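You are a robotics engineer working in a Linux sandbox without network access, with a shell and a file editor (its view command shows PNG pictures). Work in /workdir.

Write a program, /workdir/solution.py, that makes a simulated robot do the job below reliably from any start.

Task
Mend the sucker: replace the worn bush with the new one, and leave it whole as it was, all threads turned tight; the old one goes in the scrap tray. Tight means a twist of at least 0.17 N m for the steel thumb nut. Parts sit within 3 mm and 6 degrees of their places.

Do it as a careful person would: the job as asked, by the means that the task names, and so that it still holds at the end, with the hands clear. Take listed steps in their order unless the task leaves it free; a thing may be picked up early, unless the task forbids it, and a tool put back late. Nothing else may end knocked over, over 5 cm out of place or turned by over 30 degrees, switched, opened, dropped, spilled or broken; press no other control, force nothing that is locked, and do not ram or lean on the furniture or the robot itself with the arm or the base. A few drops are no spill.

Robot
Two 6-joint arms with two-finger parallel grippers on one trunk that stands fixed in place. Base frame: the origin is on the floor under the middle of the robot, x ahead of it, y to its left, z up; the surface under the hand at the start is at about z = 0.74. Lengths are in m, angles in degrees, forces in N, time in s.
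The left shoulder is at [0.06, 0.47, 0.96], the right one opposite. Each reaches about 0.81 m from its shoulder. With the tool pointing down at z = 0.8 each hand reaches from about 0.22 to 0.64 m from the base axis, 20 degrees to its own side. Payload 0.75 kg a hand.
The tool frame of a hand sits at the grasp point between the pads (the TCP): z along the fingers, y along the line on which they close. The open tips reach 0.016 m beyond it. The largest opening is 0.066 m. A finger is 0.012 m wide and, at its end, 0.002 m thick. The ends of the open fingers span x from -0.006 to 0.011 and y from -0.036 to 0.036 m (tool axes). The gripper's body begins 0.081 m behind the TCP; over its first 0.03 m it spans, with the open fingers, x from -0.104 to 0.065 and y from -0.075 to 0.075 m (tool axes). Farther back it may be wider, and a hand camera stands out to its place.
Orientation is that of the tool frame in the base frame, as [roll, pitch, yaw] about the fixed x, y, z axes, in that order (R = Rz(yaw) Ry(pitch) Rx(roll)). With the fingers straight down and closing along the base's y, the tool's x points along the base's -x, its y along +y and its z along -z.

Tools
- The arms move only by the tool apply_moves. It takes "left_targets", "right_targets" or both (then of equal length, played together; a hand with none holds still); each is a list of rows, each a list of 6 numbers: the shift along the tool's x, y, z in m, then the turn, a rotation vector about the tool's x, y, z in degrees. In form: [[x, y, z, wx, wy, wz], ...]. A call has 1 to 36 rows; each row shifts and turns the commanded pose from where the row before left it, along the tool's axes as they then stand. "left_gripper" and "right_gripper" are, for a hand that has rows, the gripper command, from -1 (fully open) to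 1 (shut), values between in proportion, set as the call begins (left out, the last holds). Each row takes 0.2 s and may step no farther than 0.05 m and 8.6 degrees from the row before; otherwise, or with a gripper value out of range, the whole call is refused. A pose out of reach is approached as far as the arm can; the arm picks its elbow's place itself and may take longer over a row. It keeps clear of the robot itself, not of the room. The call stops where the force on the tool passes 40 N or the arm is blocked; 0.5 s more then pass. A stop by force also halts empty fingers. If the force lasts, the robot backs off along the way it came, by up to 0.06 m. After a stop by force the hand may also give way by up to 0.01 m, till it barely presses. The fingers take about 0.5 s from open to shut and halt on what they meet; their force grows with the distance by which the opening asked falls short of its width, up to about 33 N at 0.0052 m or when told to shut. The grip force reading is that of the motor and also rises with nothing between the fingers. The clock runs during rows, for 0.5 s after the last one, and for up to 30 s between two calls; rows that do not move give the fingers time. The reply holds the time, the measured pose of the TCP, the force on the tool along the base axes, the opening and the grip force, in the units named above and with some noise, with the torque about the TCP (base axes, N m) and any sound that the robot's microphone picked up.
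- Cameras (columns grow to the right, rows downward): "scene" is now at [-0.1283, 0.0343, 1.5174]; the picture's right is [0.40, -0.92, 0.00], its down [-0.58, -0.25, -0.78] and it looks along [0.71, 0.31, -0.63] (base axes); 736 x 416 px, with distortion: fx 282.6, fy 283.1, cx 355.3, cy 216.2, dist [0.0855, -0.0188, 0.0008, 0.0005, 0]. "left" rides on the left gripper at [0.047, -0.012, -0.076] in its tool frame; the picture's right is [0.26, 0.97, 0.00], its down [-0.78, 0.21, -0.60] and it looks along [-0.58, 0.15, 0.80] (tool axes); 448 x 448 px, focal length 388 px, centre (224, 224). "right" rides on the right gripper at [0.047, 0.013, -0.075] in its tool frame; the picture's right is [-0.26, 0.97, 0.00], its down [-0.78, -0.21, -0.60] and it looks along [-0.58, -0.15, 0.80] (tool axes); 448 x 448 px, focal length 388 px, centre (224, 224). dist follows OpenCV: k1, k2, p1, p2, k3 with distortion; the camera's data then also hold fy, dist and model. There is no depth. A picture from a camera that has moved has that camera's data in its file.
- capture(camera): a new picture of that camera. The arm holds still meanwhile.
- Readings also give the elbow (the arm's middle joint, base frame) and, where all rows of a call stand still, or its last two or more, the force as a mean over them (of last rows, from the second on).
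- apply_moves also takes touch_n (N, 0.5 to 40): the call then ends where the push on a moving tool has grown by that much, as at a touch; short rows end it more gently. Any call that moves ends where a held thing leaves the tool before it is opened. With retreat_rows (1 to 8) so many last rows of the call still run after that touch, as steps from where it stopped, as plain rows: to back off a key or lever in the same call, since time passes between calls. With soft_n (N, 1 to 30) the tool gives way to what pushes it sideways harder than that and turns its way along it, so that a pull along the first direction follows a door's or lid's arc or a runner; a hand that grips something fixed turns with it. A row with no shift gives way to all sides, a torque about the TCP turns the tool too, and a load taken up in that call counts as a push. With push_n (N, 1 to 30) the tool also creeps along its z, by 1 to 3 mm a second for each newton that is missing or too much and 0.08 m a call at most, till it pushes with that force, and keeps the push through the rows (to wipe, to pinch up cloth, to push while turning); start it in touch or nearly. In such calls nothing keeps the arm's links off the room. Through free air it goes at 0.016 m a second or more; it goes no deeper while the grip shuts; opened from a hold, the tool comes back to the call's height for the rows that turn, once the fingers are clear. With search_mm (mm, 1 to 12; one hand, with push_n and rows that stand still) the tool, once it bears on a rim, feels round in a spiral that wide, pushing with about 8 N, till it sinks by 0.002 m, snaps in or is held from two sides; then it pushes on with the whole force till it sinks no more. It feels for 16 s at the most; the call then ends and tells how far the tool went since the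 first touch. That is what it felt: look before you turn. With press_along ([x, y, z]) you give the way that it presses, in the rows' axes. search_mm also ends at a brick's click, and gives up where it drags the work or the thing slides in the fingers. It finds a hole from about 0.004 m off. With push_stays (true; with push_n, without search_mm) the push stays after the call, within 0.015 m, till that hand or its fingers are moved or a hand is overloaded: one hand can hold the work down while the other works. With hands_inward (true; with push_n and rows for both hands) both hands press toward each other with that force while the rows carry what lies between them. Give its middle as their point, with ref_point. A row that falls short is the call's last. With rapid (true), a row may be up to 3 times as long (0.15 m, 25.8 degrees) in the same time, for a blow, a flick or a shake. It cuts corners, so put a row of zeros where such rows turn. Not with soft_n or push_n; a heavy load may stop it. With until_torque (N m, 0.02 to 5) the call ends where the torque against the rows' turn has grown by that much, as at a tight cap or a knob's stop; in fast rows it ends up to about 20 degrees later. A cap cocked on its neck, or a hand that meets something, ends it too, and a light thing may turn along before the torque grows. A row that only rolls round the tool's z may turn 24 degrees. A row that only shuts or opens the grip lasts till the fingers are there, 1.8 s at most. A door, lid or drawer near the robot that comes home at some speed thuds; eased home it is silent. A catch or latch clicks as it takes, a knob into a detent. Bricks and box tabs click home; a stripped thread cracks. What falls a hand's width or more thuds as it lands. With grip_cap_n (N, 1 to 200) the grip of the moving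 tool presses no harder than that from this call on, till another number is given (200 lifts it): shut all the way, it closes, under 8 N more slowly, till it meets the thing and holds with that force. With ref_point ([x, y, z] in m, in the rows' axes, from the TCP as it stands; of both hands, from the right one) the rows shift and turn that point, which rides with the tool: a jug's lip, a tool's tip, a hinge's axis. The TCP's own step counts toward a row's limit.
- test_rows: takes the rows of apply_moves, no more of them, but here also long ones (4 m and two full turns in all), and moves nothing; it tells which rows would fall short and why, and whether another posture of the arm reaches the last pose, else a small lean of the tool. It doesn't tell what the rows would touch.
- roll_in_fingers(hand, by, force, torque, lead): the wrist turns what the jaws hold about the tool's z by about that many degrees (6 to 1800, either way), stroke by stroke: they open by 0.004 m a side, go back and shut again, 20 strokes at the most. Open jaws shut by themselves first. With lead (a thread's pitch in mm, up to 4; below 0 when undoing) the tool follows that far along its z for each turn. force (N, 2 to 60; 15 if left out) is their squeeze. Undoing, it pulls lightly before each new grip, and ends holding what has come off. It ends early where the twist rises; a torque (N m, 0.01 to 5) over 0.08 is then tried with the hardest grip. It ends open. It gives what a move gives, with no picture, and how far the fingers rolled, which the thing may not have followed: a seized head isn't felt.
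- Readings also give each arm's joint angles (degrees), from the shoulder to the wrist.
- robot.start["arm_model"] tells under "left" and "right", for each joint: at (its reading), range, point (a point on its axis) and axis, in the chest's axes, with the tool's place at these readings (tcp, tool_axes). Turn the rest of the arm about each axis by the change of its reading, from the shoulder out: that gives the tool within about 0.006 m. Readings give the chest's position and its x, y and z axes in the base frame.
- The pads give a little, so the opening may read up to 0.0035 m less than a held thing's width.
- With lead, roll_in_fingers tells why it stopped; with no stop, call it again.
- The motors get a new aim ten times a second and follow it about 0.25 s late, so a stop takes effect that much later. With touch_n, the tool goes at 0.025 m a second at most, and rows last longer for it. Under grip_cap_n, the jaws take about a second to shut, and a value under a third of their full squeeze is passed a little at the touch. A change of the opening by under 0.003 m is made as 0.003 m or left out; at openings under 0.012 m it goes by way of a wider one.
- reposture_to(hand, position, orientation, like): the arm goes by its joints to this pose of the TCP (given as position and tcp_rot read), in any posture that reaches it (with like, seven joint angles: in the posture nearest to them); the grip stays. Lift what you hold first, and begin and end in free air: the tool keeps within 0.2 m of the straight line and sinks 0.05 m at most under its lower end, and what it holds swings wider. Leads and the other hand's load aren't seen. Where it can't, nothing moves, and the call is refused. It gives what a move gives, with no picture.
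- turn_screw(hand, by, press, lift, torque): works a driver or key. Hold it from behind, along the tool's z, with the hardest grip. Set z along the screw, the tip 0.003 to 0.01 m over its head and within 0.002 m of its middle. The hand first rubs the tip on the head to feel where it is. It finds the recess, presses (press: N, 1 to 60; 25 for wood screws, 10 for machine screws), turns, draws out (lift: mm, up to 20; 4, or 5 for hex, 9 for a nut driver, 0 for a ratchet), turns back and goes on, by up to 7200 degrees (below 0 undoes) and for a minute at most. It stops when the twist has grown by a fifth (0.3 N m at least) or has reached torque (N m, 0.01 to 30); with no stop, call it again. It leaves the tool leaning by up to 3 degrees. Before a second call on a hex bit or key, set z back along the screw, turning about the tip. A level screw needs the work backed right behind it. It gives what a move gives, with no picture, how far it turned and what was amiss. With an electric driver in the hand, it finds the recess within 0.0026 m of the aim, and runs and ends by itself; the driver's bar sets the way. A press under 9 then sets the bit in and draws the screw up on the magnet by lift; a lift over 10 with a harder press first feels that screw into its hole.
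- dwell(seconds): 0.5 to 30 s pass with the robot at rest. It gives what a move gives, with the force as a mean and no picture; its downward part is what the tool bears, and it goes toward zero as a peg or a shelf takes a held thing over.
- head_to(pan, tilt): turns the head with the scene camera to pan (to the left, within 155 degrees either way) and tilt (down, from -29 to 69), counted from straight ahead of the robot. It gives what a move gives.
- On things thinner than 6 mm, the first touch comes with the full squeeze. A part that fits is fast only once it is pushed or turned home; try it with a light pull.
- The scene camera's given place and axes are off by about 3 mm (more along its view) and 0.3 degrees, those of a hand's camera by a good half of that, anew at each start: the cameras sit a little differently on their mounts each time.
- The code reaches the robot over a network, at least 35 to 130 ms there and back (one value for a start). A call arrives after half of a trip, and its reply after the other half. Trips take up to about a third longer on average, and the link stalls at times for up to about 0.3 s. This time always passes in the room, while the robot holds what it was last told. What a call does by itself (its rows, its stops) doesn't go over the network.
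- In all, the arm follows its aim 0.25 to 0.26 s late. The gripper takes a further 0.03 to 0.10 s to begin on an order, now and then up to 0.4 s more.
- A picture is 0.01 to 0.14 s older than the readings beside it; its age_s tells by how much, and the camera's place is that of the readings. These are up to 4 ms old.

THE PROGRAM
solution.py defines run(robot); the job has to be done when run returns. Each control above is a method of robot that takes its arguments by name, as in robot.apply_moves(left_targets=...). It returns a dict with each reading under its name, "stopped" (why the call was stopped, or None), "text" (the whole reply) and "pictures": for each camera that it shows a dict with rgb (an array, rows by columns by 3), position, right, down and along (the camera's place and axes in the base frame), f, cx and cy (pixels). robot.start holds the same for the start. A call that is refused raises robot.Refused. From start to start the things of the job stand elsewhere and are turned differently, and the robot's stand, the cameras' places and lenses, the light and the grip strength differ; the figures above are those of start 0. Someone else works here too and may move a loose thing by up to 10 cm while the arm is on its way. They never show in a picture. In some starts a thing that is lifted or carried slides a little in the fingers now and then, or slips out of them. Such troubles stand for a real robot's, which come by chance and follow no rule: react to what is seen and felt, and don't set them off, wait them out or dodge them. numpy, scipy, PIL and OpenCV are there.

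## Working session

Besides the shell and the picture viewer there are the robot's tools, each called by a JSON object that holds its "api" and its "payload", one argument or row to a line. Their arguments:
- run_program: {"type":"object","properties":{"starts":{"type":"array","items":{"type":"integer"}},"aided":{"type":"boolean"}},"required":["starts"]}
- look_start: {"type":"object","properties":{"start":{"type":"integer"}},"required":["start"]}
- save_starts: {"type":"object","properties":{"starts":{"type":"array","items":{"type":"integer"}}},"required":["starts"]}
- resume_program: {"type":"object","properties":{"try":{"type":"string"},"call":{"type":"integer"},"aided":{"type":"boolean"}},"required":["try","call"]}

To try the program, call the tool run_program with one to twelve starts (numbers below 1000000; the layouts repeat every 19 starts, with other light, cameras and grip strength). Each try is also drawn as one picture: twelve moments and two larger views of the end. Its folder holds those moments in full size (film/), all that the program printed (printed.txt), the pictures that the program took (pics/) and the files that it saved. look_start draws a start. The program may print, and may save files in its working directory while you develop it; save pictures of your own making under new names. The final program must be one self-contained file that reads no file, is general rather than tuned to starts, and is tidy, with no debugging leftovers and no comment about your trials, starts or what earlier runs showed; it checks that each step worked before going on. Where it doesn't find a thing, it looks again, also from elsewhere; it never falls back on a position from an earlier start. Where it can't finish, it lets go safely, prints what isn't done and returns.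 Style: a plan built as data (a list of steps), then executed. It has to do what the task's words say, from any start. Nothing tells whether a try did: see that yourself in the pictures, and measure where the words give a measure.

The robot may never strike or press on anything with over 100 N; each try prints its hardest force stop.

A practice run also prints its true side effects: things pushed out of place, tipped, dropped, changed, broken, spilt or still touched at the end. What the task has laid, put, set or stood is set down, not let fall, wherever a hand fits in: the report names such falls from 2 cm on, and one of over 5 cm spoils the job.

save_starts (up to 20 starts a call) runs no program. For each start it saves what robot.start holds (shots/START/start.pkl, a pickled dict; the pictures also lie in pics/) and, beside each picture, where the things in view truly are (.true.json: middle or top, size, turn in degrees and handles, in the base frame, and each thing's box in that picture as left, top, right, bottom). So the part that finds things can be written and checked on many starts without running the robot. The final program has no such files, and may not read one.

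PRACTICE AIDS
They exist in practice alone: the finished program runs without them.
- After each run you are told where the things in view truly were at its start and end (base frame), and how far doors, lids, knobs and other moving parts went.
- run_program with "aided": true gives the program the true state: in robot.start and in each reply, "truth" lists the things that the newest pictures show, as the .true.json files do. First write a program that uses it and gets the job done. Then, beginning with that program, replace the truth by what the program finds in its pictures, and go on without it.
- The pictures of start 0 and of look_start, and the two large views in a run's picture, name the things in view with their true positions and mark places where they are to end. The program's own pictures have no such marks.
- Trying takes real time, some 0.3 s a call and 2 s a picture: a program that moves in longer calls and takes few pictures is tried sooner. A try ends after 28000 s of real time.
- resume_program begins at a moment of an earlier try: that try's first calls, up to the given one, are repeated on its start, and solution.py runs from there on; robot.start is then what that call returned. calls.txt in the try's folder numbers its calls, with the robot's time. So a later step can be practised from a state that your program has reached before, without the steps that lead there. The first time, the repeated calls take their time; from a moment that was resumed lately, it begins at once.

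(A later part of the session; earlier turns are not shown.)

```bash
cd /workdir && cat src/p1b_parts.py src/p4_eyes.py
```

```text
# ---------------------------------------------------------------- the sucker and its parts
# The sucker's frame: on the bench under the piston, x along the cover plate, the label facing -y.
# A part's frame: at the middle of its foot.

STUD_X, STUD_TOP, PISTON_TOP, THREAD_LENGTH, THREAD_PITCH = 45.0, 78.6, 109.0, 6.0, 1.0
BODY = [Block(59.8, 24, 16.7, 50, [(0, 12.5)]), Block(64.2, 27.2, 0, 16.7), Block(86.5, 11.5, 0, 6.2),
        loop([(-35, -24.1, 23), (35, -24.1, 23), (35, -24.1, 43), (-35, -24.1, 43)])]
BODY += [Round([(6.9, 50), (6.9, 60.4), (2.8, 60.5), (2.8, STUD_TOP - 0.9), (1.9, STUD_TOP)], x=x)
         for x in (-STUD_X, STUD_X)]
PISTON = Round([(6, 14), (6, 68.6), (5, 69.6), (4, 69.7), (4, 92), (3, 93)])
CUP = Round([(9.3, 0), (9.3, 10), (16, 15), (16, 16.6)], 4.0, mouth=12.2)
RING = Round([(9.05, 0), (9.05, 13.2)], 4.3)
NUT = Round([(9.7, 0), (11.8, 1), (11.8, 12.1)], 3.1)
PLATE = Block(58, 19, 0, 7.6, [(0, 10.5), (-STUD_X, 3.5), (STUD_X, 3.5)])
BUSH = Round([(12, 0), (12, 12), (17, 12.1), (17, 22.1), (9.9, 22.2), (9.9, 30)], 6.5)

# The tilts of its axis at which a shape can lie on the bench.
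TILTS = {CUP: (66, -66, -180), RING: (-90,), NUT: (90, -90, -180), BUSH: (67, -67, 90, -90, 132, -132, -180)}

# What the hand has to keep clear of: (x, y, half length, half width, rounding, top).
BODY_BULK = [(0, 0, 64, 27, 0, 17), (0, 0, 87, 12, 0, 11), (0, 0, 60, 24, 0, 50), (0, 0, 2, 36, 4, 42)]
BODY_BULK += [(x, 0, 0, 0, radius, top) for x in (-STUD_X, STUD_X) for radius, top in ((7, 61), (3, 79))]
BULKS = {PISTON: [(0, 0, 0, 0, 6, 70), (0, 0, 0, 0, 4, 93)], PLATE: [(0, 0, 58, 19, 0, 8)]}
TRAY_BULK = [(0, 0, 0, 0, 75, 26)]
DECOY_BULK = [(0, 0, 0, 0, 6, 30)]
TRAY_FLOOR = TABLE + 4

# The fingers open so much wider than a part; at a bush's neck they have this level and opening.
GAPE, NECK_GRIP = 15.0, (27.0, 31.0)


class Part:
    """A part and how it is handled.

    level is the height at which the pads take it, seat its place on the sucker and pin the height
    of what it slides over there. swing is how far the hand may be turned from the sucker's x axis.
    A firm part is known to sit still on the sucker, and serves as a landmark. A lost one has been
    dropped, and of a doubtful one it has yet to be seen from near by which way up it is.
    """

    def __init__(self, name, form, colour, width, level, seat, pin, swing, force, wiggle):
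        self.name, self.form, self.colour, self.width, self.level = name, form, colour, width, level
        self.seat, self.pin, self.swing, self.force, self.wiggle = seat, pin, swing, force, wiggle
        self.tilts = (0, *TILTS.get(form, ()))
        self.place = None
        self.mounted = self.firm = self.lost = self.doubtful = False
        self.lay(0)

    def lay(self, tilt, by_neck=False):
        """Take the part as lying with its axis tilted so far toward +x; its frame stays level."""
        outline = np.vstack(self.form.edges(np.array([50.0, 0, 1000])))[:, :3]
        self.tilt, self.rest, self.by_neck = tilt, np.eye(4), by_neck
        self.grip, self.opening = NECK_GRIP if by_neck else (self.level, self.width + GAPE)
        self.waist = 2 * self.form.r.min() if by_neck or self.form is CUP else self.width
        if tilt:
            turn = pose(expm([0, np.radians(tilt), 0])) @ shift(z=-self.level)
            self.rest = shift(z=-apply(turn, outline)[:, 2].min()) @ turn
            self.grip = max(8, self.level if tilt == -180 else apply(self.rest, UP * self.level)[2])
        outline = apply(self.rest, outline)
        self.shapes = [Laid(self.form, self.rest)]
        self.round = self.form is not PLATE and tilt % 180 == 0
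        self.height, self.radius = outline[:, 2].max(), np.hypot(*outline[:, :2].T).max()
        self.middle = UP * self.height / 2
        self.bulk = BULKS.get(self.form, [(0, 0, 0, 0, self.radius, self.height)])

    def standing(self):
        """A copy of the part as it is when upright."""
        other = copy.copy(self)
        other.lay(0)
        return other

    def hold(self, lean):
        """The part's pose in the tool frame when it is taken with the fingers leaning so."""
        rot = leaning(lean)
        return inv(pose(rot, UP * self.grip - rot @ PADS))

    def face(self):
        """Points just under the part's upper side."""
        form = self.form
        if form is PLATE:
            return np.array([(x, y, self.height) for x in range(-50, 51, 10) for y in (-14, 14)], float)
        rings = [circle(0, z, (np.interp(z, form.z, form.r) + form.bore) / 2)[:, :3]
                 for z in np.linspace(form.z[0] + 2, form.z[-1] - 2, 3)]
        points = apply(self.rest, np.vstack(rings))
        return points[points[:, 2] >= np.percentile(points[:, 2], 75)]


def make_parts():
    parts = [Part("piston", PISTON, plain, 8, 88, shift(z=16), 50, 90, 12, 8),
             Part("cup", CUP, red, 32, 12, shift(z=99), PISTON_TOP, 90, 32, 0),
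             Part("ring", RING, plain, 18, 8, shift(z=85.6), PISTON_TOP, 90, 10, 8),
             Part("first nut", NUT, plain, 23.6, 7.5, shift(-STUD_X, 0, 68.1), STUD_TOP, 35, 6, 0),
             Part("second nut", NUT, plain, 23.6, 7.5, shift(STUD_X, 0, 68.1), STUD_TOP, 35, 6, 0),
             Part("plate", PLATE, blue, 38, 5.5, shift(z=60.5), STUD_TOP, 0, 12, 1.5),
             Part("worn bush", BUSH, brown, 34, 18, shift(z=38), PISTON_TOP, 50, 30, 8),
             Part("new bush", BUSH, brass, 34, 18, shift(z=38), PISTON_TOP, 50, 26, 8)]
    return {part.name: part for part in parts}


def hand_points(opening, camera):
    """Points on the fingers and on the underside of the gripper and its camera, in the tool frame."""
    corners = [finger_corners(opening, side, -48.0) for side in (-1, 1)]
    ends = np.vstack([np.stack([c[:4], c[4:]], 1) for c in corners])
    ends = np.vstack([ends, (ends[[0, 1, 4, 5]] + ends[[2, 3, 6, 7]]) / 2])
    limit = np.array([25, opening / 2 + 22, 50])
    points = [np.clip(np.linspace(tip, root, 15), -limit, limit) for tip, root in ends]
    for x, y, half_x, half_y, z in ((0, 0, 18, 75, -72), (*1.08 * camera[:2], 12, 12, -72), (-61, 0, 42, 21, -90)):
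        points.append([(x + dx, y + dy, z) for dx in range(-half_x, half_x + 1, 6) for dy in range(-half_y, half_y + 1, 6)])
    return np.vstack(points)


def distance_to(points, obstacles):
    """How far each point is outside the nearest of the obstacles, given as (bulk, place)."""
    out = np.full(len(points), np.inf)
    for bulk, place in obstacles:
        local = apply(inv(place), points)
        for x, y, half_x, half_y, rounding, top in bulk:
            beyond = np.abs(local[:, :2] - [x, y]) - [half_x, half_y]
            aside = np.hypot(*np.maximum(beyond, 0).T) + np.minimum(beyond.max(1), 0) - rounding
            beyond = np.c_[aside, local[:, 2] - top]
            out = np.minimum(out, np.hypot(*np.maximum(beyond, 0).T) + np.minimum(beyond.max(1), 0))
    return out


# ---------------------------------------------------------------- what is where

ON_BENCH = spread_of([4, 4, 3], [1.2, 1.2, 6])
ON_PIN = spread_of([2, 2, 2], [2, 2, 1])
IN_FINGERS = spread_of([2, 1, 2], [3, 5, 2])
ARM_LENGTH = 760.0
PISTON_PLAY = spread_of([0.4, 0.4, 2], [2.5, 2.5, 1])


def upright(frame):
    return yawed(yaw_of(frame), frame[:3, 3])


def bearing_of(point, origin):
    return np.degrees(np.arctan2(point[1] - origin[1], point[0] - origin[0]))


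class Bench:
    """The robot's knowledge of the bench, and the looking that keeps it true."""

    def __init__(self, robot):
        self.robot = robot
        self.arms = {side: Arm(robot, side) for side in ("left", "right")}
        self.arm, self.helper = self.arms.values()
        self.fitter = self.arm
        self.parts = make_parts()
        self.piston = self.parts["piston"]
        self.sucker = self.tray = self.room = None
        self.decoys = []
        self.held, self.hold, self.heading, self.lean = None, None, 0.0, 0

    def seat_of(self, part, rise=0.0):
        return self.sucker @ shift(z=rise) @ part.seat

    def rise_of(self, part):
        return part.place[2, 3] - self.seat_of(part)[2, 3]

    def known_parts(self, but=None):
        if self.held:
            self.held.place = self.arm.tool @ self.hold
        return [part for part in self.parts.values() if part.place is not None and part is not but]

    def obstacles(self, but=None):
        things = [(BODY_BULK, self.sucker)] + [(part.bulk, part.place) for part in self.known_parts(but)]
        return things + ([] if self.tray is None else [(TRAY_BULK, self.tray)])

    def solids(self, view, but=None):
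        """All that may hide a part, in the camera's frame."""
        things = [(BODY, self.sucker)] + [(part.shapes, part.place) for part in self.known_parts(but)]
        return [(shapes, inv(view.camera) @ place) for shapes, place in things]

    def sight(self, rough=False):
        """Take a picture, and correct the arm's readings by the sucker if it shows."""
        arm = self.arm
        doubt = arm.doubt()
        view = arm.look()
        parts = self.known_parts()
        group = [(BODY, np.eye(4))] + [(p.shapes, inv(self.sucker) @ p.place) for p in parts if p.firm]
        loose = [(p.shapes, inv(view.camera) @ p.place) for p in parts if not p.firm]
        axes = np.kron(np.eye(2), self.sucker[:3, :3])
        found = view.fit(group, inv(view.camera) @ self.sucker, axes.T @ doubt @ axes,
                         apply(inv(self.sucker), arm.tool[:3, 3]), loose, 80 if rough else 10, rough)
        view.anchored = found.score > 0.3 and found.count > 100 or found.score > 0.6 and found.count > 40 and not rough
        if view.anchored:
            arm.learn(self.sucker @ inv(found.frame) @ inv(arm.mount), axes @ found.information @ axes.T)
            view.camera = arm.tool @ arm.mount
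        if self.held:
            self.see_held(view)
        return view

    def best_fit(self, part, view, places, spread, about, reach=0):
        """The best fit of a part near any of the places, if it shows there."""
        solids = self.solids(view, part)
        fits = [view.fit([(part.shapes, np.eye(4))], inv(view.camera) @ place, spread, about, solids, reach)
                for place in places]
        for found in sorted(fits, key=lambda fit: -fit.merit):
            if found.score > 0.35 and not view.lacks(apply(found.frame, part.face()), part.colour, solids):
                return found
        return None

    def see_held(self, view):
        """Find how the held part sits in the fingers."""
        part = self.held
        found = self.best_fit(part, view, [self.arm.tool @ self.hold], IN_FINGERS, UP * part.grip, 16)
        if found:
            self.hold = self.arm.mount @ found.frame
            self.lean = np.degrees(np.arctan2(self.hold[2, 0], -self.hold[2, 2]))
        part.place = self.arm.tool @ self.hold

    def locate(self, part, view):
        """Find a part on its pin or near its last known place on the bench."""
        if part is self.piston:
            places = [part.place] + [self.seat_of(part, rise) for rise in (0, 4, 8, 12)]
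            found = self.best_fit(part, view, places, PISTON_PLAY, UP * 10)
        elif part.mounted:
            places = [part.place] + [self.seat_of(part, rise) for rise in (0, 3, 6, 9)]
            found = self.best_fit(part, view, places, ON_PIN, part.middle)
            found = found or self.best_fit(part, view, places[1:], ON_PIN, part.middle, 16)
        else:
            found = self.best_fit(part, view, [upright(part.place)], ON_BENCH, part.middle, 24)
        if found:
            part.place = view.camera @ found.frame
        return found is not None

    def floor_at(self, point, but):
        """The height of what a part would lie on at a point: the sucker's plate, its body or the bench."""
        plate = self.parts["plate"]
        blocks = [(block, self.sucker) for block in BODY[:3]] + [(PLATE, plate.place)] * (plate is not but)
        return max([TABLE] + [place[2, 3] + block.high[2] for block, place in blocks
                              if (np.abs(apply(inv(place), point)) < block.high)[:2].all()])

    def likely_places(self, part, view):
        """The bare places on the bench or the sucker at which a part's edges match the picture best."""
        shoulder, found = self.arm.chain.shoulder, []
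        points = [point for point in view.ground_points(TABLE + part.height / 2, 48)
                  if np.linalg.norm((point - shoulder)[:2]) < ARM_LENGTH]
        points += [apply(self.sucker, np.array([x, y, 0])) for x in (-75, -25, 25, 75) for y in (-8, 8)]
        for point in points:
            floor = self.floor_at(point, part)
            for turn in [0] if part.round else range(-90, 90, 12):
                place = yawed(bearing_of(point, shoulder) + turn, [*point[:2], floor])
                frame = inv(view.camera) @ place
                edges = view.edges([(part.shapes, np.eye(4))], frame)
                if len(edges) > 30:
                    merit, by = view.best_shift(edges[::1 + len(edges) // 150], frame, 26)
                    pixel = view.project(apply(frame, part.middle)) + by
                    place[:2, 3] = view.ground_at(pixel, floor + part.height / 2)[:2]
                    found.append((merit, place))
        taken = [thing for thing in self.obstacles(part) if thing[0] is not TRAY_BULK] + self.decoys
        found.sort(key=lambda pair: -pair[0])
        return [place for _, place in found if distance_to(apply(place, part.middle[None]), taken)[0] > 3
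                and abs(self.floor_at(place[:3, 3], part) - place[2, 3]) < 1][:8]

    def scan(self, part, view):
        """Search a whole picture for a part that stands or lies on the bench."""
        options, tilt, by_neck = [], part.tilt, part.by_neck
        for trial in part.tilts:
            part.lay(trial)
            found = self.best_fit(part, view, self.likely_places(part, view), ON_BENCH, part.middle)
            if found and found.score > 0.4 and found.count > 60:
                options.append((found.score * found.count ** 0.8, trial, view.camera @ found.frame))
        if options:
            _, tilt, part.place = max(options, key=lambda option: option[0])
            part.mounted = False
        part.lay(tilt, by_neck and not tilt)
        return bool(options)

    def look_at(self, point, distance, turn=0, rough=False):
        """Look at a point from so far, turned by so much from the arm's own bearing."""
        arm = self.arm
        for lean in (0, 10, 20, 30):
            tool = yawed(bearing_of(point, arm.chain.shoulder) + turn) @ pose(leaning(lean))
            tool[:3, 3] = point - apply(tool @ arm.mount, np.array([0, -0.15, 1]) * distance)
            tool[2, 3] = max(tool[2, 3], TRAVEL_HEIGHT)
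            if arm.chain.spare(tool) > 0:
                break
        arm.travel(tool, **({} if self.held else {"opening": FULL_OPENING}))
        return self.sight(rough)

    def search(self, part):
        """Look for a part all round where it was last known to be."""
        last = (self.sucker if part.place is None else part.place)[:3, 3] * [1, 1, 0] + UP * TABLE
        rounds = [(0, 0, 260, turn) for turn in (0, 50, -50)]
        rounds += [(x, y, 280, 0) for x, y in ((100, 0), (0, 150), (-130, 0), (0, -150), (-130, 150), (-130, -150))]
        for x, y, distance, turn in rounds:
            view = self.look_at(last + [x, y, 0], distance, turn)
            if part.mounted and self.locate(part, view) or self.scan(part, view):
                part.lost, part.doubtful = False, not part.mounted
                return
        raise Trouble(f"the {part.name} is nowhere to be seen")

    def scene(self):
        return Scene(self.robot.capture(camera="scene")["pictures"]["scene"])

    def calibrate(self):
        """Find the error of the working arm's readings by looking at the sucker from two sides."""
        arm = self.arm
        arm.anchor = self.sucker[:3, 3]
        target = arm.anchor + UP * 60
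        seen = [self.look_at(target, 280, 0, rough=True).anchored]
        arm.find_mount()
        seen += [self.look_at(target, 210, turn, rough=True).anchored for turn in (-40, 20)]
        return sum(seen) >= 2
```

```bash
cd /workdir && cat src/dev.py; cat tr.sh; cat build.sh; ls runs | tail -30; du -sh runs
```

```text
import pickle as _pickle, time as _time, copy as _copy, glob as _glob, traceback as _tb
np.set_printoptions(suppress=True, linewidth=200, precision=2)
DEV = dict(n=0, truth=None, log=[], fits=[], pics=[], marks={}, base=None, depth=0, job=None)
_trace = open('trace.txt', 'w')
def say(*a):
    print(f'{DEV["n"]:4d} ' + '  ' * DEV['depth'] + ' '.join(str(x) for x in a), file=_trace, flush=True)
def _r(x, k=1): return np.round(x, k)
def _rel(frame, point=np.zeros(3)):
    J = DEV['job']
    return apply(inv(J.sucker) @ frame, point) if J is not None and J.sucker is not None else apply(frame, point)
def _tilt(frame): return np.degrees(np.arccos(np.clip(frame[2, 2], -1, 1)))
def _true(name):
    J = DEV['job']; out = []
    for t in DEV['truth'] or []:
        if 'centre' in t and name.split()[-1] in t['name'] and ('bush' not in name or name == t['name']):
            out.append((t['centre'], t))
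    return out
def _truth_text(part):
    J = DEV['job']; c = _true(part.name)
    if not c or part.place is None: return ''
    t = min(c, key=lambda p: np.linalg.norm(1000 * np.array(p[0]) - part.place[:3, 3]))[1]
    S = DEV.get('true_sucker', J.sucker)
    return f"| true {_r(apply(inv(S), 1000 * np.array(t['centre']))[:2], 0)} foot {round(t['foot_top_z'][0] * 1000 - 740)} tilt {t['tilt']}" + (f" yaw {t['yaw']:.0f}" if 'nut' in part.name else '')
class _Robot:
    def __init__(s, r, start): s._r = r; s.start = start; s.Refused = r.Refused
    def __getattr__(s, name):
        f = getattr(s._r, name)
        def call(**kw):
            DEV['n'] += 1
            r = f(**kw)
            if r.get('truth') and r.get('pictures'): DEV['truth'] = r['truth']
            if r.get('heard') or 'push_n' in kw: say('!', name, 'HEARD', r.get('heard'), r.get('stopped'), r.get('the left tool went since the first touch'), r.get('left_mean force'), 'clock', r['clock'])
            DEV['log'].append((DEV['n'], name, kw, {k: v for k, v in r.items() if k != 'pictures'}))
            for cam, p in r.get('pictures', {}).items():
                DEV['pics'].append((DEV['n'], cam, {**p, 'rgb': cv2.imencode('.png', p['rgb'])[1]}))
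            return r
        return call
_send = Arm.send
def _logged_send(a, commands, opening=None, **o):
    try: return _send(a, commands, opening, **o)
    finally:
        J = DEV['job']; r = a.reply; s = a.side
        t = a.tool; pt = J.hold[:3, 3] if J.held and J.arm is a else PADS
        say(f". {'foot' if pt is not PADS else 'pads'} {_r(_rel(t, pt))} hd {wrap(yaw_of(t) + 180):.0f} lag {_r(np.degrees(a.angles - a.aims() - a.sag))} eff {a.effort():.1f} w {a.width:.1f} g {r[s + '_grip_force']:.0f} F {_r(r[s + '_ft_force'], 0)} Tz {r[s + '_torque'][2]} tw {a.twisting():.2f}",
            '!' + r['stopped'][:70] if r['stopped'] else '', '!HEARD ' + str(r['heard']) if r.get('heard') else '', '!REACH' if 'out of reach' in r['text'] else '')
Arm.send = _logged_send
_fit = View.fit
def _name(s):
    if isinstance(s[0], Laid): return (_name0(s[0].shape), s[0].frame)
    return _name0(s)
def _name0(s):
    for k, v in globals().items():
        if v is s: return k
    return '?'
def _packed(v):
    if not hasattr(v, 'packed'): v.packed = np.packbits(v.hidden)
    return v.packed
def _logged_fit(self, group, prior, spread, about, others=(), reach=0, swing=False):
    found = _fit(self, group, prior, spread, about, others, reach, swing)
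    DEV['fits'].append(dict(n=DEV['pics'][-1][0] if DEV['pics'] else 0, group=[(_name(s), p) for s, p in group], others=[(_name(s), p) for s, p in others],
        prior=prior, spread=spread, about=about, reach=reach, swing=swing, frame=found.frame, score=found.score, count=found.count, hidden=_packed(self), camera=self.camera))
    return found
View.fit = _logged_fit
def _short(v):
    if isinstance(v, Part): return v.name
    if isinstance(v, np.ndarray) and v.shape == (4, 4): return f'@{_r(_rel(v))}'
    if isinstance(v, (float, np.floating)): return f'{v:.2f}'
    if isinstance(v, tuple): return '(' + ','.join(_short(x) for x in v) + ')'
    if isinstance(v, (View, range, Scene)): return ''
    if isinstance(v, Arm): return v.side
    if isinstance(v, list): return '[..]'
    return str(v)
def _wrap(cls, name, before=True, after=None):
    f = getattr(cls, name)
    def g(s, *a, **k):
        if before: say(f'> {name}', *[_short(x) for x in a], *[f'{x}={_short(y)}' for x, y in k.items()])
        DEV['depth'] += before; n0 = len(DEV['fits']); t0 = s.arm.tool if isinstance(s, Bench) else None
        h0 = s.hold if isinstance(s, Bench) else None
        try: r = f(s, *a, **k)
        except Trouble as e:
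            DEV['depth'] -= before; say(f'< {name} RAISED {type(e).__name__} {e}'); raise
        DEV['depth'] -= before
        if after: say(f'< {name}', after(s, a, r, DEV['fits'][n0:], t0, h0))
        return r
    setattr(cls, name, g)
def _best(fits):
    f = max(fits, key=lambda f: f['score'] * np.sqrt(f['count'])); return f"{f['score']:.2f}/{f['count']}"
def _sight(s, a, r, fits, t0, h0):
    g = gap(s.arm.tool, t0)
    return f"{_best(fits[:1])} {'' if r.anchored else 'LOOSE'} corr {_r(g[:3])} {_r(np.degrees(g[3:]))}"
def _held(s, a, r, fits, t0, h0):
    p = s.held; d = inv(h0) @ s.hold; c = UP * p.grip
    return f"{p.name} {_best(fits)} {'MISSED' if h0 is s.hold else ''} moved {_r(apply(d, c) - c)} {_r(np.degrees(logm(d[:3, :3])))} foot {_r(_rel(p.place))} tilt {_tilt(p.place):.1f} {_truth_text(p)}"
def _located(s, a, r, fits, t0, h0):
    p = a[0]
    return f"{p.name} {r} {'REST %d' % p.tilt if p.tilt else ''} {_best(fits) if fits else ''} " + (f"foot {_r(_rel(p.place))} mid {_r(_rel(p.place, p.middle)[:2])} tilt {_tilt(p.place):.1f} {_truth_text(p)}" if p.place is not None else '')
_ret = lambda s, a, r, *_: _short(r)
_wrap(Bench, 'sight', False, _sight); _wrap(Bench, 'see_held', False, _held); _wrap(Bench, 'locate', False, _located); _wrap(Bench, 'scan', False, _located)
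for _n in ('creep', 'press'): _wrap(Arm, _n, True, _ret)
_wrap(Arm, 'settle')
_wrap(Arm, 'find_mount', False, lambda s, a, r, fits, *_: f'{r} {_best(fits)}')
for _n in ('stance', 'free_spot'): _wrap(Hands, _n, False, _ret)
for _n in ('wrench', 'takes_thread'): _wrap(Hands, _n, True, _ret)
_wrap(Hands, 'stroke', False, lambda s, a, r, *_: f'{a[1]:.0f} {a[2]:.0f} rose {r:.1f} rise {s.rise_of(a[0]):.1f}')
for _c, _skip in ((Bench, ('search', 'calibrate', 'look_at')), (Job, ('recover', 'retrieve', 'give_up', 'change_hands', 'stand_up')), (Hands, ('reach_for', 'let_go', 'draw_off', 'set_down', 'thread_on', 'push_home', 'carry_to_pin', 'press_on', 'park'))):
    for _n in _skip:
        if hasattr(_c, _n): _wrap(_c, _n)
def _plain(v):
    if isinstance(v, Part): return ('#part', v.name)
    if isinstance(v, Arm): return ('#arm', v.side)
    return _copy.deepcopy(v)
def mark(job, name):
    DEV['marks'][name] = dict(n=DEV['n'], truth=DEV['truth'], true_sucker=DEV.get('true_sucker'),
        job={k: _plain(v) for k, v in vars(job).items() if k not in ('robot', 'arms', 'parts')},
        arms={s: {k: _plain(v) for k, v in vars(a).items() if k not in ('robot', 'chain')} for s, a in job.arms.items()},
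        parts={n: {k: _plain(v) for k, v in vars(p).items() if k in ('place', 'mounted', 'firm', 'lost', 'doubtful', 'tilt')} for n, p in job.parts.items()})
    say(f'== {name} @call {DEV["n"]} clock {job.arm.reply["clock"]}')
def restore(job):
    m = DEV['base']
    def live(v):
        if isinstance(v, tuple) and len(v) == 2 and isinstance(v[0], str):
            if v[0] == '#part': return job.parts[v[1]]
            if v[0] == '#arm': return job.arms[v[1]]
        return v
    for k, v in m['job'].items(): setattr(job, k, live(v))
    for s, d in m['arms'].items():
        for k, v in d.items(): setattr(job.arms[s], k, live(v))
        job.arms[s].holding = bool(job.arms[s].holding)
    for n, d in m['parts'].items():
        for k, v in d.items(): setattr(job.parts[n], k, live(v))
        job.parts[n].lay(job.parts[n].tilt)
    DEV['truth'] = m['truth']
    if 'fitter' not in m['job']: job.fitter = job.arms['left']
    for a in job.arms.values(): a.relax(); DEV['n'] -= 0
    if m['true_sucker'] is not None: DEV['true_sucker'] = m['true_sucker']
_init = Job.__init__
def _job_init(job, robot):
    _init(job, robot); DEV['job'] = job
    if DEV['base']: restore(job)
    else:
        for t in robot.start.get('truth') or []:
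            if t['name'] == 'blue cover plate' and 'centre' in t: DEV['true_sucker'] = yawed(t['yaw'], [1000 * t['centre'][0], 1000 * t['centre'][1], TABLE])
Job.__init__ = _job_init
def _marked(k, f):
    def g(job, *a):
        if k not in DEV['marks']:
            mark(job, k)
        say('#####', f.__name__, *a); DEV['depth'] = 0
        try: return f(job, *a)
        except Trouble as e:
            say('STEP RAISED', e); print(f'[{DEV["n"]}]', end=' '); raise
    g.__name__ = f.__name__; g.__doc__ = f.__doc__
    return g
_run = run
def run(robot):
    t = _time.time()
    start = robot.start
    PLAN[:] = [(_marked(k, step[0]), *step[1:]) for k, step in enumerate(PLAN)][:globals().get('UPTO', 99)]
    if 'arm_model' not in start or start.get('clock', 0) > 0.5:
        old = _pickle.load(open(f'/workdir/runs/{RESUME[0]}/log.pkl', 'rb'))
        start = old['start']; DEV['base'] = old['marks'][RESUME[1]]; DEV['n'] = DEV['base']['n']
        PLAN[:] = PLAN[RESUME[2] if len(RESUME) > 2 else RESUME[1]:]
    try:
        _run(_Robot(robot, start))
        mark(DEV['job'], 'end')
    except Exception:
        say(_tb.format_exc()); print(_tb.format_exc()[-350:])
    finally:
        print('\ncalls', DEV['n'], 'pictures', len(DEV['pics']), 'real', round(_time.time() - t), 'clock', DEV['job'].arm.reply['clock'])
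        DEV['start'] = start; DEV['job'] = None
        pics, fits = DEV.pop('pics'), DEV.pop('fits')
        _pickle.dump(DEV, open('log.pkl', 'wb'))
        for k in range(0, len(pics), 60): _pickle.dump(pics[k:k + 60], open(f'pics{k:03d}.pkl', 'wb'))
        _pickle.dump(fits, open('fits.pkl', 'wb'))
#!/bin/bash
# tr.sh run:start [from to [all]]: trace; without 'all' the single moves are left out unless flagged
if [[ $1 == *:* ]]; then f=runs/${1%:*}_start${1#*:}/trace.txt; else f=$(ls runs/$1_*/trace.txt | head -1); fi
awk -v a=${2:-0} -v b=${3:-99999} '$1>=a && $1<=b' $f | if [ -n "$4" ]; then cat; else grep -vE '^ *[0-9]+ +(\. [^!]*$|> (creep|settle|let_go|look_at)|< (stroke|settle True|creep -?0\.))'; fi | grep -vE '< press None|LOOSE corr \[0. 0. 0.\]' | sed -E 's/ +/ /g; s/\[ /[/g; s/ \]/]/g; s/\. /  /g; s/\.\]/]/g; s/-0 /0 /g; s/ +/ /g; s/^ //' | cut -c1-150
#!/bin/bash
# usage: build.sh            final program
#        build.sh 'PY'       practice build with extra settings
cd /workdir
cat src/p1_shapes.py src/p1b_parts.py src/p2_vision.py src/p2b_scene.py src/p3_arm.py src/p4_eyes.py src/p5_hands.py src/p6_job.py src/p7_run.py > solution.py
if [ $# -gt 0 ]; then echo "$1" >> solution.py; cat src/dev.py >> solution.py; fi
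python3 -c "import solution" && rm -rf trace.txt __pycache__
029_start9
030_start1
031_start1
032_start1
033_start0
033_start17
033_start3
033_start7
034_start17
035_start17
036_start0
037_start0
038_start10
038_start11
038_start15
038_start17
038_start3
038_start7
039_start11
039_start15
039_start17
040_start11
040_start15
040_start17
041_start17
042_start17
043_start15
044_start11
045_start11
046_start17
1004M	runs
```

```bash
cd /workdir && cat src/p1_shapes.py src/p2_vision.py src/p2b_scene.py
```

```text
"""Mend the sucker: strip it, swap the worn bush for the new one, and build it up again.

Lengths are in mm. The arm's readings are corrected by fitting edge models of the sucker and its
parts to the hand camera's pictures; contact is told by the hand falling behind its command.
"""
import copy

import cv2
import numpy as np
from scipy.spatial.transform import Rotation

TABLE = 740.0
UP = np.array([0.0, 0.0, 1.0])
PADS, TIPS = np.array([2.0, 0.0, 12.0]), np.array([2.9, 0.0, 16.0])


class Trouble(Exception):
    """A step could not be done."""


class Slip(Trouble):
    """The part has left the fingers."""


# ---------------------------------------------------------------- poses

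def pose(rot=np.eye(3), at=(0, 0, 0)):
    out = np.eye(4)
    out[:3, :3], out[:3, 3] = rot, at
    return out


def shift(x=0.0, y=0.0, z=0.0):
    return pose(at=(x, y, z))


def expm(vector):
    return cv2.Rodrigues(np.asarray(vector, float))[0]


def logm(rot):
    return Rotation.from_matrix(rot).as_rotvec()


def yawed(degrees, at=(0, 0, 0)):
    return pose(expm(UP * np.radians(degrees)), at)


def yaw_of(frame):
    return np.degrees(np.arctan2(frame[1, 0], frame[0, 0]))


def wrap(degrees, period=360):
    return (degrees + period / 2) % period - period / 2


def inv(frame):
    return pose(frame[:3, :3].T, -frame[:3, :3].T @ frame[:3, 3])


def apply(frame, points):
    return points @ frame[:3, :3].T + frame[:3, 3]


def twist(step, about):
    """The motion by step (shift, rotation vector) about a point."""
    rot = expm(step[3:])
    return pose(rot, about - rot @ about + step[:3])


def nudged(frame, step):
    """The frame moved by step (shift, rotation vector in world axes) about its own origin."""
    return pose(expm(step[3:]) @ frame[:3, :3], frame[:3, 3] + step[:3])


def gap(to, start):
    """The step that takes start to `to`, as nudged uses it."""
    return np.r_[to[:3, 3] - start[:3, 3], logm(to[:3, :3] @ start[:3, :3].T)]


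def leaning(lean):
    """Tool axes with the fingers down and leaning by so many degrees toward +x, camera behind."""
    return expm([0, -np.radians(lean), 0]) @ np.diag([-1.0, 1.0, -1.0])


def cross_matrix(v):
    return np.cross(np.eye(3), v)


# ---------------------------------------------------------------- shapes
# A shape tells which points are inside it, and lists its edges as rows (point, direction).

def circle(x, z, radius, step=1.5):
    a = np.linspace(0, 2 * np.pi, max(14, int(2 * np.pi * radius / step)), endpoint=False)
    return np.c_[x + radius * np.cos(a), radius * np.sin(a), 0 * a + z, -np.sin(a), np.cos(a), 0 * a]


def line(a, b, step=2.5):
    a, b = np.array(a, float), np.array(b, float)
    length = np.linalg.norm(b - a)
    n = max(2, int(length / step))
    return np.c_[a + np.outer((np.arange(n) + 0.5) / n, b - a), np.tile((b - a) / length, (n, 1))]


def moved_edges(frame, edges):
    return np.c_[apply(frame, edges[:, :3]), edges[:, 3:] @ frame[:3, :3].T]


class Round:
    """A turned shape: (radius, height) from the foot up, with a bore, standing at x."""

    def __init__(self, profile, bore=0.0, x=0.0, mouth=None):
        self.r, self.z = np.array(profile, float).T
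        self.bore, self.x = bore, x
        self.mouth = self.z[-1] if mouth is None else mouth

    def inside(self, points, margin=0.25):
        r, z = np.hypot(points[..., 0] - self.x, points[..., 1]), points[..., 2]
        outer = np.minimum(np.interp(z - margin, self.z, self.r), np.interp(z + margin, self.z, self.r))
        inner = self.bore + margin if self.bore else -1
        if self.mouth < self.z[-1]:
            inner = np.interp(z + margin, [self.mouth, self.z[-1]], [inner, self.r[-1] - 1])
        return (z > self.z[0] + margin) & (z < self.z[-1] - margin) & (r < outer - margin) & (r > inner)

    def edges(self, eye):
        out = [circle(self.x, z, r) for r, z in zip(self.r, self.z)]
        if self.bore:
            out += [circle(self.x, z, self.bore, 1.0) for z in (self.z[0], self.mouth)]
        away, bearing = np.hypot(eye[0] - self.x, eye[1]), np.arctan2(eye[1], eye[0] - self.x)
        for r0, r1, z0, z1 in zip(self.r, self.r[1:], self.z, self.z[1:]):
            if z1 - z0 < 1.5:
                continue
            k = (r0 + (r1 - r0) * (eye[2] - z0) / (z1 - z0)) / away
            if abs(k) < 0.98:
                for a in (bearing + np.arccos(k), bearing - np.arccos(k)):
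                    c, s = np.cos(a), np.sin(a)
                    out.append(line([self.x + r0 * c, r0 * s, z0], [self.x + r1 * c, r1 * s, z1], 1.2))
        return out


class Block:
    """A box about the z axis, with upright holes (x, radius)."""

    def __init__(self, half_x, half_y, foot, top, holes=()):
        self.low, self.high = np.array([-half_x, -half_y, foot]), np.array([half_x, half_y, top])
        self.holes = holes

    def inside(self, points, margin=0.25):
        out = ((points > self.low + margin) & (points < self.high - margin)).all(-1)
        for x, radius in self.holes:
            out &= np.hypot(points[..., 0] - x, points[..., 1]) > radius + margin
        return out

    def edges(self, eye):
        (x0, y0, foot), (x1, y1, top) = self.low, self.high
        corners = [(x0, y0), (x1, y0), (x1, y1), (x0, y1)]
        out = [circle(x, top, radius, 1.0) for x, radius in self.holes]
        for p, q in zip(corners, corners[1:] + corners[:1]):
            out += [line([*p, foot], [*q, foot]), line([*p, top], [*q, top]), line([*p, foot], [*p, top])]
        return out


class Laid:
    """A shape in another pose."""

    def __init__(self, shape, frame):
        self.shape, self.frame = shape, frame

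    def inside(self, points):
        return self.shape.inside(apply(inv(self.frame), points))

    def edges(self, eye):
        return [moved_edges(self.frame, np.vstack(self.shape.edges(apply(inv(self.frame), eye))))]


class Outline:
    """Bare edges, given by their ends; they hide nothing."""

    def __init__(self, lines, step=2.0):
        self.lines = [line(a, b, step) for a, b in lines]

    def inside(self, points):
        return np.zeros(points.shape[:-1], bool)

    def edges(self, eye):
        return self.lines


def loop(corners):
    return Outline(zip(corners, corners[1:] + corners[:1]))


def finger_corners(width, side, back=-55.0):
    """Corners of one finger in the tool frame: four at its tip, four farther back."""
    tip = np.array([[7.6, 0, 16], [7.6, 3.6, 16], [-1.8, 0, 16], [-1.8, 3.6, 16]])
    root = np.array([[15.1, 3.5, -20], [15.1, 18.5, -20], [-14.7, 3.5, -20], [-14.7, 18.5, -20]])
    corners = np.vstack([tip, tip + (root - tip) * (16 - back) / 36])
    return (corners + [0, width / 2, 0]) * [1, side, 1]


def finger_outline(width):
    both = [finger_corners(width, side, -20.0) for side in (-1, 1)]
    return Outline([(c[i], c[j]) for c in both for i, j in ((1, 5), (2, 6), (0, 2))], 1.0)



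# ---------------------------------------------------------------- colours

def ratios(rgb):
    """Red over green and green over blue, as logarithms."""
    logs = np.log(np.asarray(rgb, np.float32) + 8)
    return logs[..., 0] - logs[..., 1], logs[..., 1] - logs[..., 2]


def red(rgb):
    warm, yellow = ratios(rgb)
    return (warm > 0.45) & (yellow < 0.6 * warm)


def blue(rgb):
    warm, yellow = ratios(rgb)
    return (warm + yellow < -0.45) & (yellow < -0.15)


def brass(rgb):
    warm, yellow = ratios(rgb)
    return (yellow > 0.4) & (warm > 0.05) & (warm < 0.8 * yellow)


def brown(rgb):
    warm, yellow = ratios(rgb)
    return (warm + yellow > 0.3) & (np.asarray(rgb)[..., 0] < 150) & ~red(rgb)


def plain(rgb):
    return ~(red(rgb) | blue(rgb) | brass(rgb))

# ---------------------------------------------------------------- fitting shapes to a picture

RAY_STEPS = np.cumsum(np.linspace(0.5, 3.5, 64))
MARGIN = 80


def camera_pose(picture):
    axes = np.array([picture["right"], picture["down"], picture["along"]]).T
    return pose(Rotation.from_matrix(axes).as_matrix(), 1000 * np.array(picture["position"]))


class Fit:
    """Where a thing lies in the camera's frame, the share of its edges found, and how sure it is."""

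    def __init__(self, frame, score=0.0, count=0, information=np.zeros((6, 6))):
        self.frame, self.score, self.count, self.information = frame, score, count, information
        self.merit = score * np.sqrt(count)


class View:
    """One picture of a hand camera."""

    def __init__(self, picture):
        self.rgb = picture["rgb"]
        self.f, self.centre = picture["f"], np.array([picture["cx"], picture["cy"]]) - 0.5
        self.smooth = cv2.GaussianBlur(self.rgb.astype(np.float32), (0, 0), 0.7)
        slopes = np.linalg.norm(cv2.Sobel(self.smooth, cv2.CV_32F, 1, 0), axis=2) / 8 / np.sqrt(3)
        self.faint = max(2.5, 8 * np.percentile(slopes, 30))
        self.hidden = np.zeros(self.rgb.shape[:2], np.uint8)
        self.camera = camera_pose(picture)
        self.maps, self.anchored = None, False

    def project(self, points):
        return points[..., :2] / points[..., 2:] * self.f + self.centre

    def ground_at(self, pixel, height):
        """The point at a height that shows at a pixel."""
        ray = self.camera[:3, :3] @ np.r_[(pixel - self.centre) / self.f, 1]
        return self.camera[:3, 3] + ray * (height - self.camera[2, 3]) / min(ray[2], -1e-3)

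    def ground_points(self, height, step):
        """Points at a height, so many pixels apart, that are near enough to show a part."""
        rows, columns = (range(step // 2, size, step) for size in self.hidden.shape)
        points = [self.ground_at(np.array([x, y]), height) for y in rows for x in columns]
        return [point for point in points if np.linalg.norm(point - self.camera[:3, 3]) < 450]

    def lacks(self, points, colour, solids):
        """Whether many of the visible points (camera frame) have not got a colour."""
        x, y = np.round(self.project(points[self.unblocked(points, solids)])).astype(int).T
        return colour(self.smooth[y, x]).sum() < 0.55 * len(x)

    def hide_fingers(self, tool, width):
        for side in (-1, 1):
            corners = self.project(apply(tool, finger_corners(width, side))).astype(np.int32)
            cv2.fillConvexPoly(self.hidden, cv2.convexHull(corners), 1)
        self.hidden = cv2.dilate(self.hidden, np.ones((7, 7), np.uint8))

    def unblocked(self, points, solids):
        """Which points (camera frame) are in the picture, with no finger or solid before them."""
        pixels = self.project(points)
        ok = (points[:, 2] > 20) & (pixels > 4).all(1) & (pixels < np.array(self.hidden.shape[::-1]) - 5).all(1)
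        ok[ok] = self.hidden[pixels[ok, 1].astype(int), pixels[ok, 0].astype(int)] == 0
        seen = points[ok]
        rays = seen[:, None] * np.maximum(1 - RAY_STEPS / np.linalg.norm(seen, axis=1)[:, None], 0.05)[..., None]
        free = np.ones(len(seen), bool)
        for shapes, frame in solids:
            local = apply(inv(frame), rays)
            for shape in shapes:
                free &= ~shape.inside(local).any(1)
        ok[ok] = free
        return ok

    def edges(self, group, frame, others=()):
        """The visible edges of a group of (shapes, place in the group) that lies at frame."""
        rows = []
        for shapes, place in group:
            eye = inv(frame @ place)[:3, 3]
            rows.append(moved_edges(place, np.vstack([edge for shape in shapes for edge in shape.edges(eye)])))
        rows = np.vstack(rows)
        solids = [(shapes, frame @ place) for shapes, place in group] + list(others)
        return rows[self.unblocked(apply(frame, rows[:, :3]), solids)]

    def across(self, edges, frame):
        """Edge points in the camera's frame, their pixels, and the unit normals in the picture."""
        points = apply(frame, edges[:, :3])
        pixels = self.project(points)
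        along = self.project(points + 0.1 * edges[:, 3:] @ frame[:3, :3].T) - pixels
        along /= np.linalg.norm(along, axis=1)[:, None] + 1e-12
        return points, pixels, np.c_[-along[:, 1], along[:, 0]]

    def steps_across(self, pixels, normals, reach):
        """Offsets along the normals at which the colour steps, and the weight (0 to 1) of each."""
        s = np.arange(-reach - 1.5, reach + 1.6, 0.5)
        profile = 0
        for k in (-1.2, 0, 1.2):
            at = (pixels + k * normals[:, ::-1] * [1, -1])[:, None] + s[:, None] * normals[:, None]
            at = at.astype(np.float32)
            profile = profile + cv2.remap(self.smooth, at[..., 0], at[..., 1], cv2.INTER_CUBIC,
                                          borderMode=cv2.BORDER_REPLICATE) / 3
        slope = np.linalg.norm(profile[:, 2:] - profile[:, :-2], axis=2) / np.sqrt(3)
        a, b, c = slope[:, :-2], slope[:, 1:-1], slope[:, 2:]
        peak = (b > a) & (b >= c) & (b > self.faint / 2)
        offsets = s[2:-2] + peak * 0.25 * (a - c) / np.minimum(a - 2 * b + c, -1e-6)
        return offsets, peak * b ** 2 / (b ** 2 + self.faint ** 2)

    def refine(self, edges, frame, prior, stiffness, about, scales):
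        """Pull the edges onto the picture's, at ever finer scales, against a spring to the prior."""
        for scale in scales:
            points, pixels, normals = self.across(edges, frame)
            offsets, strength = self.steps_across(pixels, normals, max(2, int(2 * scale + 0.5)))
            by_point = np.c_[normals * self.f, -(normals * (pixels - self.centre)).sum(1)] / points[:, 2:]
            by_point = by_point @ frame[:3, :3]
            jacobian = np.c_[by_point, np.cross(edges[:, :3] - about, by_point)]
            moved = inv(prior) @ frame
            stretch = np.r_[apply(moved, about) - about, logm(moved[:3, :3])]
            step = np.zeros(6)
            for _ in range(4):
                weights = strength * np.exp(-0.5 * ((offsets - (jacobian @ step)[:, None]) / scale) ** 2)
                total = weights.sum(1) + 1e-9
                trust = total / (total + 0.25) / (4 * max(scale, 1.0) ** 2)
                information = jacobian.T @ (jacobian * trust[:, None])
                pull = jacobian.T @ (trust * (weights * offsets).sum(1) / total)
                step = np.linalg.solve(information + stiffness, pull - stiffness @ stretch)
            frame = frame @ twist(step, about)
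        return Fit(frame, weights.max(1).mean(), len(edges), information)

    def edge_maps(self):
        """Blurred maps of edge strength for twelve directions, with a blank margin."""
        if self.maps is None:
            gx, gy = (cv2.Sobel(self.smooth, cv2.CV_32F, *d) / 8 for d in ((1, 0), (0, 1)))
            power = (gx ** 2 + gy ** 2).mean(2)
            self.maps = []
            for a in np.arange(12) * np.pi / 12:
                share = ((gx * np.cos(a) + gy * np.sin(a)) ** 2).mean(2) / (power + 1e-3)
                strength = (share ** 4 * power / (power + self.faint ** 2) * (self.hidden == 0)).astype(np.float32)
                strength = cv2.GaussianBlur(strength, (0, 0), 2) - cv2.GaussianBlur(strength, (0, 0), 12)
                self.maps.append(np.pad(strength, MARGIN))
        return self.maps

    def best_shift(self, edges, frame, reach):
        """The merit and the size of the shift in the picture that lays the edges best."""
        _, pixels, normals = self.across(edges, frame)
        maps = [edge_map[MARGIN - reach:, MARGIN - reach:] for edge_map in self.edge_maps()]
        bins = np.round(np.arctan2(normals[:, 1], normals[:, 0]) / (np.pi / 12)).astype(int) % 12
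        merit = np.zeros((reach + 1, reach + 1))
        for (x, y), k in zip(np.round(pixels).astype(int), bins):
            if 0 <= x < self.hidden.shape[1] and 0 <= y < self.hidden.shape[0]:
                merit += maps[k][y:y + 2 * reach + 1:2, x:x + 2 * reach + 1:2]
        row, column = np.unravel_index(merit.argmax(), merit.shape)
        return merit.max(), 2 * np.array([column, row]) - reach

    def guesses(self, edges, frame, about, reach, swing):
        """Likely poses round frame: nearer, farther, rolled, and shifted by up to reach pixels."""
        middle = apply(frame, about)
        sight = middle / np.linalg.norm(middle)
        found = []
        for roll in (-4, 0, 4) if swing else (0,):
            for far in (-0.1, -0.05, 0, 0.05, 0.1) if swing else (0,):
                trial = twist(np.r_[middle * far, np.radians(roll) * sight], middle) @ frame
                merit, by = self.best_shift(edges[::1 + len(edges) // 400], trial, reach)
                ray = np.r_[(self.project(middle) + by - self.centre) / self.f, 1]
                found.append((merit, pose(expm(np.cross(sight, ray / np.linalg.norm(ray)))) @ trial))
        return [trial for _, trial in sorted(found, key=lambda pair: -pair[0])[:4]]

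    def fit(self, group, prior, spread, about, others=(), reach=0, swing=False):
        """Find a group near its prior pose; spread is that pose's covariance about a point of it."""
        stiffness, about = np.linalg.inv(spread), np.array(about, float)
        edges = self.edges(group, prior, others)
        best = Fit(prior)
        if len(edges) < 20:
            return best
        for frame in [prior] + (self.guesses(edges, prior, about, reach, swing) if reach else []):
            found = Fit(frame)
            for scales in ((5, 4, 3, 2) if swing else (3, 2), (2, 1.5, 1, 1, 0.7, 0.7)):
                edges = self.edges(group, found.frame, others)
                found = self.refine(edges, found.frame, prior, stiffness, about, scales) \
                    if len(edges) >= 20 else Fit(frame)
            if found.merit > 1.02 * best.merit:
                best = found
        return best


def spread_of(shifts, turns):
    return np.diag(np.r_[shifts, np.radians(turns)] ** 2)



# ---------------------------------------------------------------- the scene camera

class Scene:
    """One picture of the scene camera, resampled as maps of level planes."""

    CELL = 3.0
    GRID = np.stack(np.meshgrid(np.arange(120, 900, CELL), np.arange(-450, 700, CELL), indexing="ij"), -1)

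    def __init__(self, picture):
        self.rgb, self.camera = picture["rgb"], camera_pose(picture)
        self.lens = np.array([[picture["f"], 0, picture["cx"] - 0.5],
                              [0, picture.get("fy", picture["f"]), picture["cy"] - 0.5], [0, 0, 1]])
        self.distortion = np.array(picture.get("dist", np.zeros(5)), float)

    def colours(self, points):
        """The colours seen at a two-dimensional array of points."""
        seen = apply(inv(self.camera), points.reshape(-1, 3))
        pixels = cv2.projectPoints(seen, np.zeros(3), np.zeros(3), self.lens, self.distortion)[0]
        pixels = pixels.reshape(*points.shape[:2], 2).astype(np.float32)
        return cv2.remap(self.rgb, pixels[..., 0], pixels[..., 1], cv2.INTER_LINEAR)

    def plane(self, height):
        return self.colours(np.dstack([self.GRID, np.full(self.GRID.shape[:2], TABLE + height)]))

    def patches(self, colour, height, least, most):
        """The points of each patch of a colour whose area on a plane lies between two bounds."""
        count, labels, stats, _ = cv2.connectedComponentsWithStats(colour(self.plane(height)).astype(np.uint8))
        return [self.GRID[labels == k] for k in range(1, count) if least < stats[k, 4] * self.CELL ** 2 < most]

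    def suckers(self):
        """Likely poses of the sucker, the best first: a red cup over a blue plate."""
        plate = np.array([(x, y, z) for x in range(-56, 57, 8) for y, z in ((-19, 63), (-15, 68), (15, 68))], float)
        beside = np.array([(x, y, 66) for x in range(-56, 57, 16) for y in (-32, 30)] +
                          [(x, y, 66) for x in (-68, 68) for y in range(-16, 17, 8)], float)
        found = []
        for cup in self.patches(red, 112, 300, 2500):
            places = [yawed(yaw, [*cup.mean(0) + (x, y), TABLE])
                      for yaw in range(-180, 0, 2) for x in (-6, -3, 0, 3, 6) for y in (-6, -3, 0, 3, 6)]
            inner, outer = (np.clip(-sum(ratios(self.colours(np.array([apply(p, points) for p in places])))), 0, 1)
                            for points in (plate, beside))
            merit = inner.mean(1) - outer.mean(1)
            found.append((merit.max(), places[merit.argmax()]))
        return [place for merit, place in sorted(found, key=lambda pair: -pair[0]) if merit > 0.1]

    def trays(self):
        """Places of red patches of the scrap tray's size, the largest first."""
        patches = sorted(self.patches(red, 14, 6000, 25000), key=len, reverse=True)
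        middles = [cv2.minAreaRect(patch.astype(np.float32))[0] for patch in patches]
        return [shift(x, y, TABLE) for x, y in middles]

    def bushes(self):
        return [shift(*patch.mean(0), TABLE) for patch in self.patches(brass, 20, 250, 2200)]

    def room(self):
        """For each cell of the grid, how far the bare bench reaches round it."""
        logs = np.log(cv2.medianBlur(self.plane(0), 5).astype(np.float32) + 8)
        smooth = np.linalg.norm([cv2.Sobel(logs, cv2.CV_32F, *d) / 8 for d in ((1, 0), (0, 1))], axis=(0, 3)) < 0.045
        count, labels = cv2.connectedComponents(smooth.astype(np.uint8), connectivity=4)
        ahead = (np.abs(self.GRID - [400, 150]) < [130, 250]).all(2) & smooth
        bench = labels == np.bincount(labels[ahead], minlength=1).argmax()
        count, labels, stats, _ = cv2.connectedComponentsWithStats((~bench).astype(np.uint8))
        bench |= stats[labels, 4] < 30
        return cv2.distanceTransform(np.pad(bench, 1).astype(np.uint8), cv2.DIST_L2, 5)[1:-1, 1:-1] * self.CELL
```

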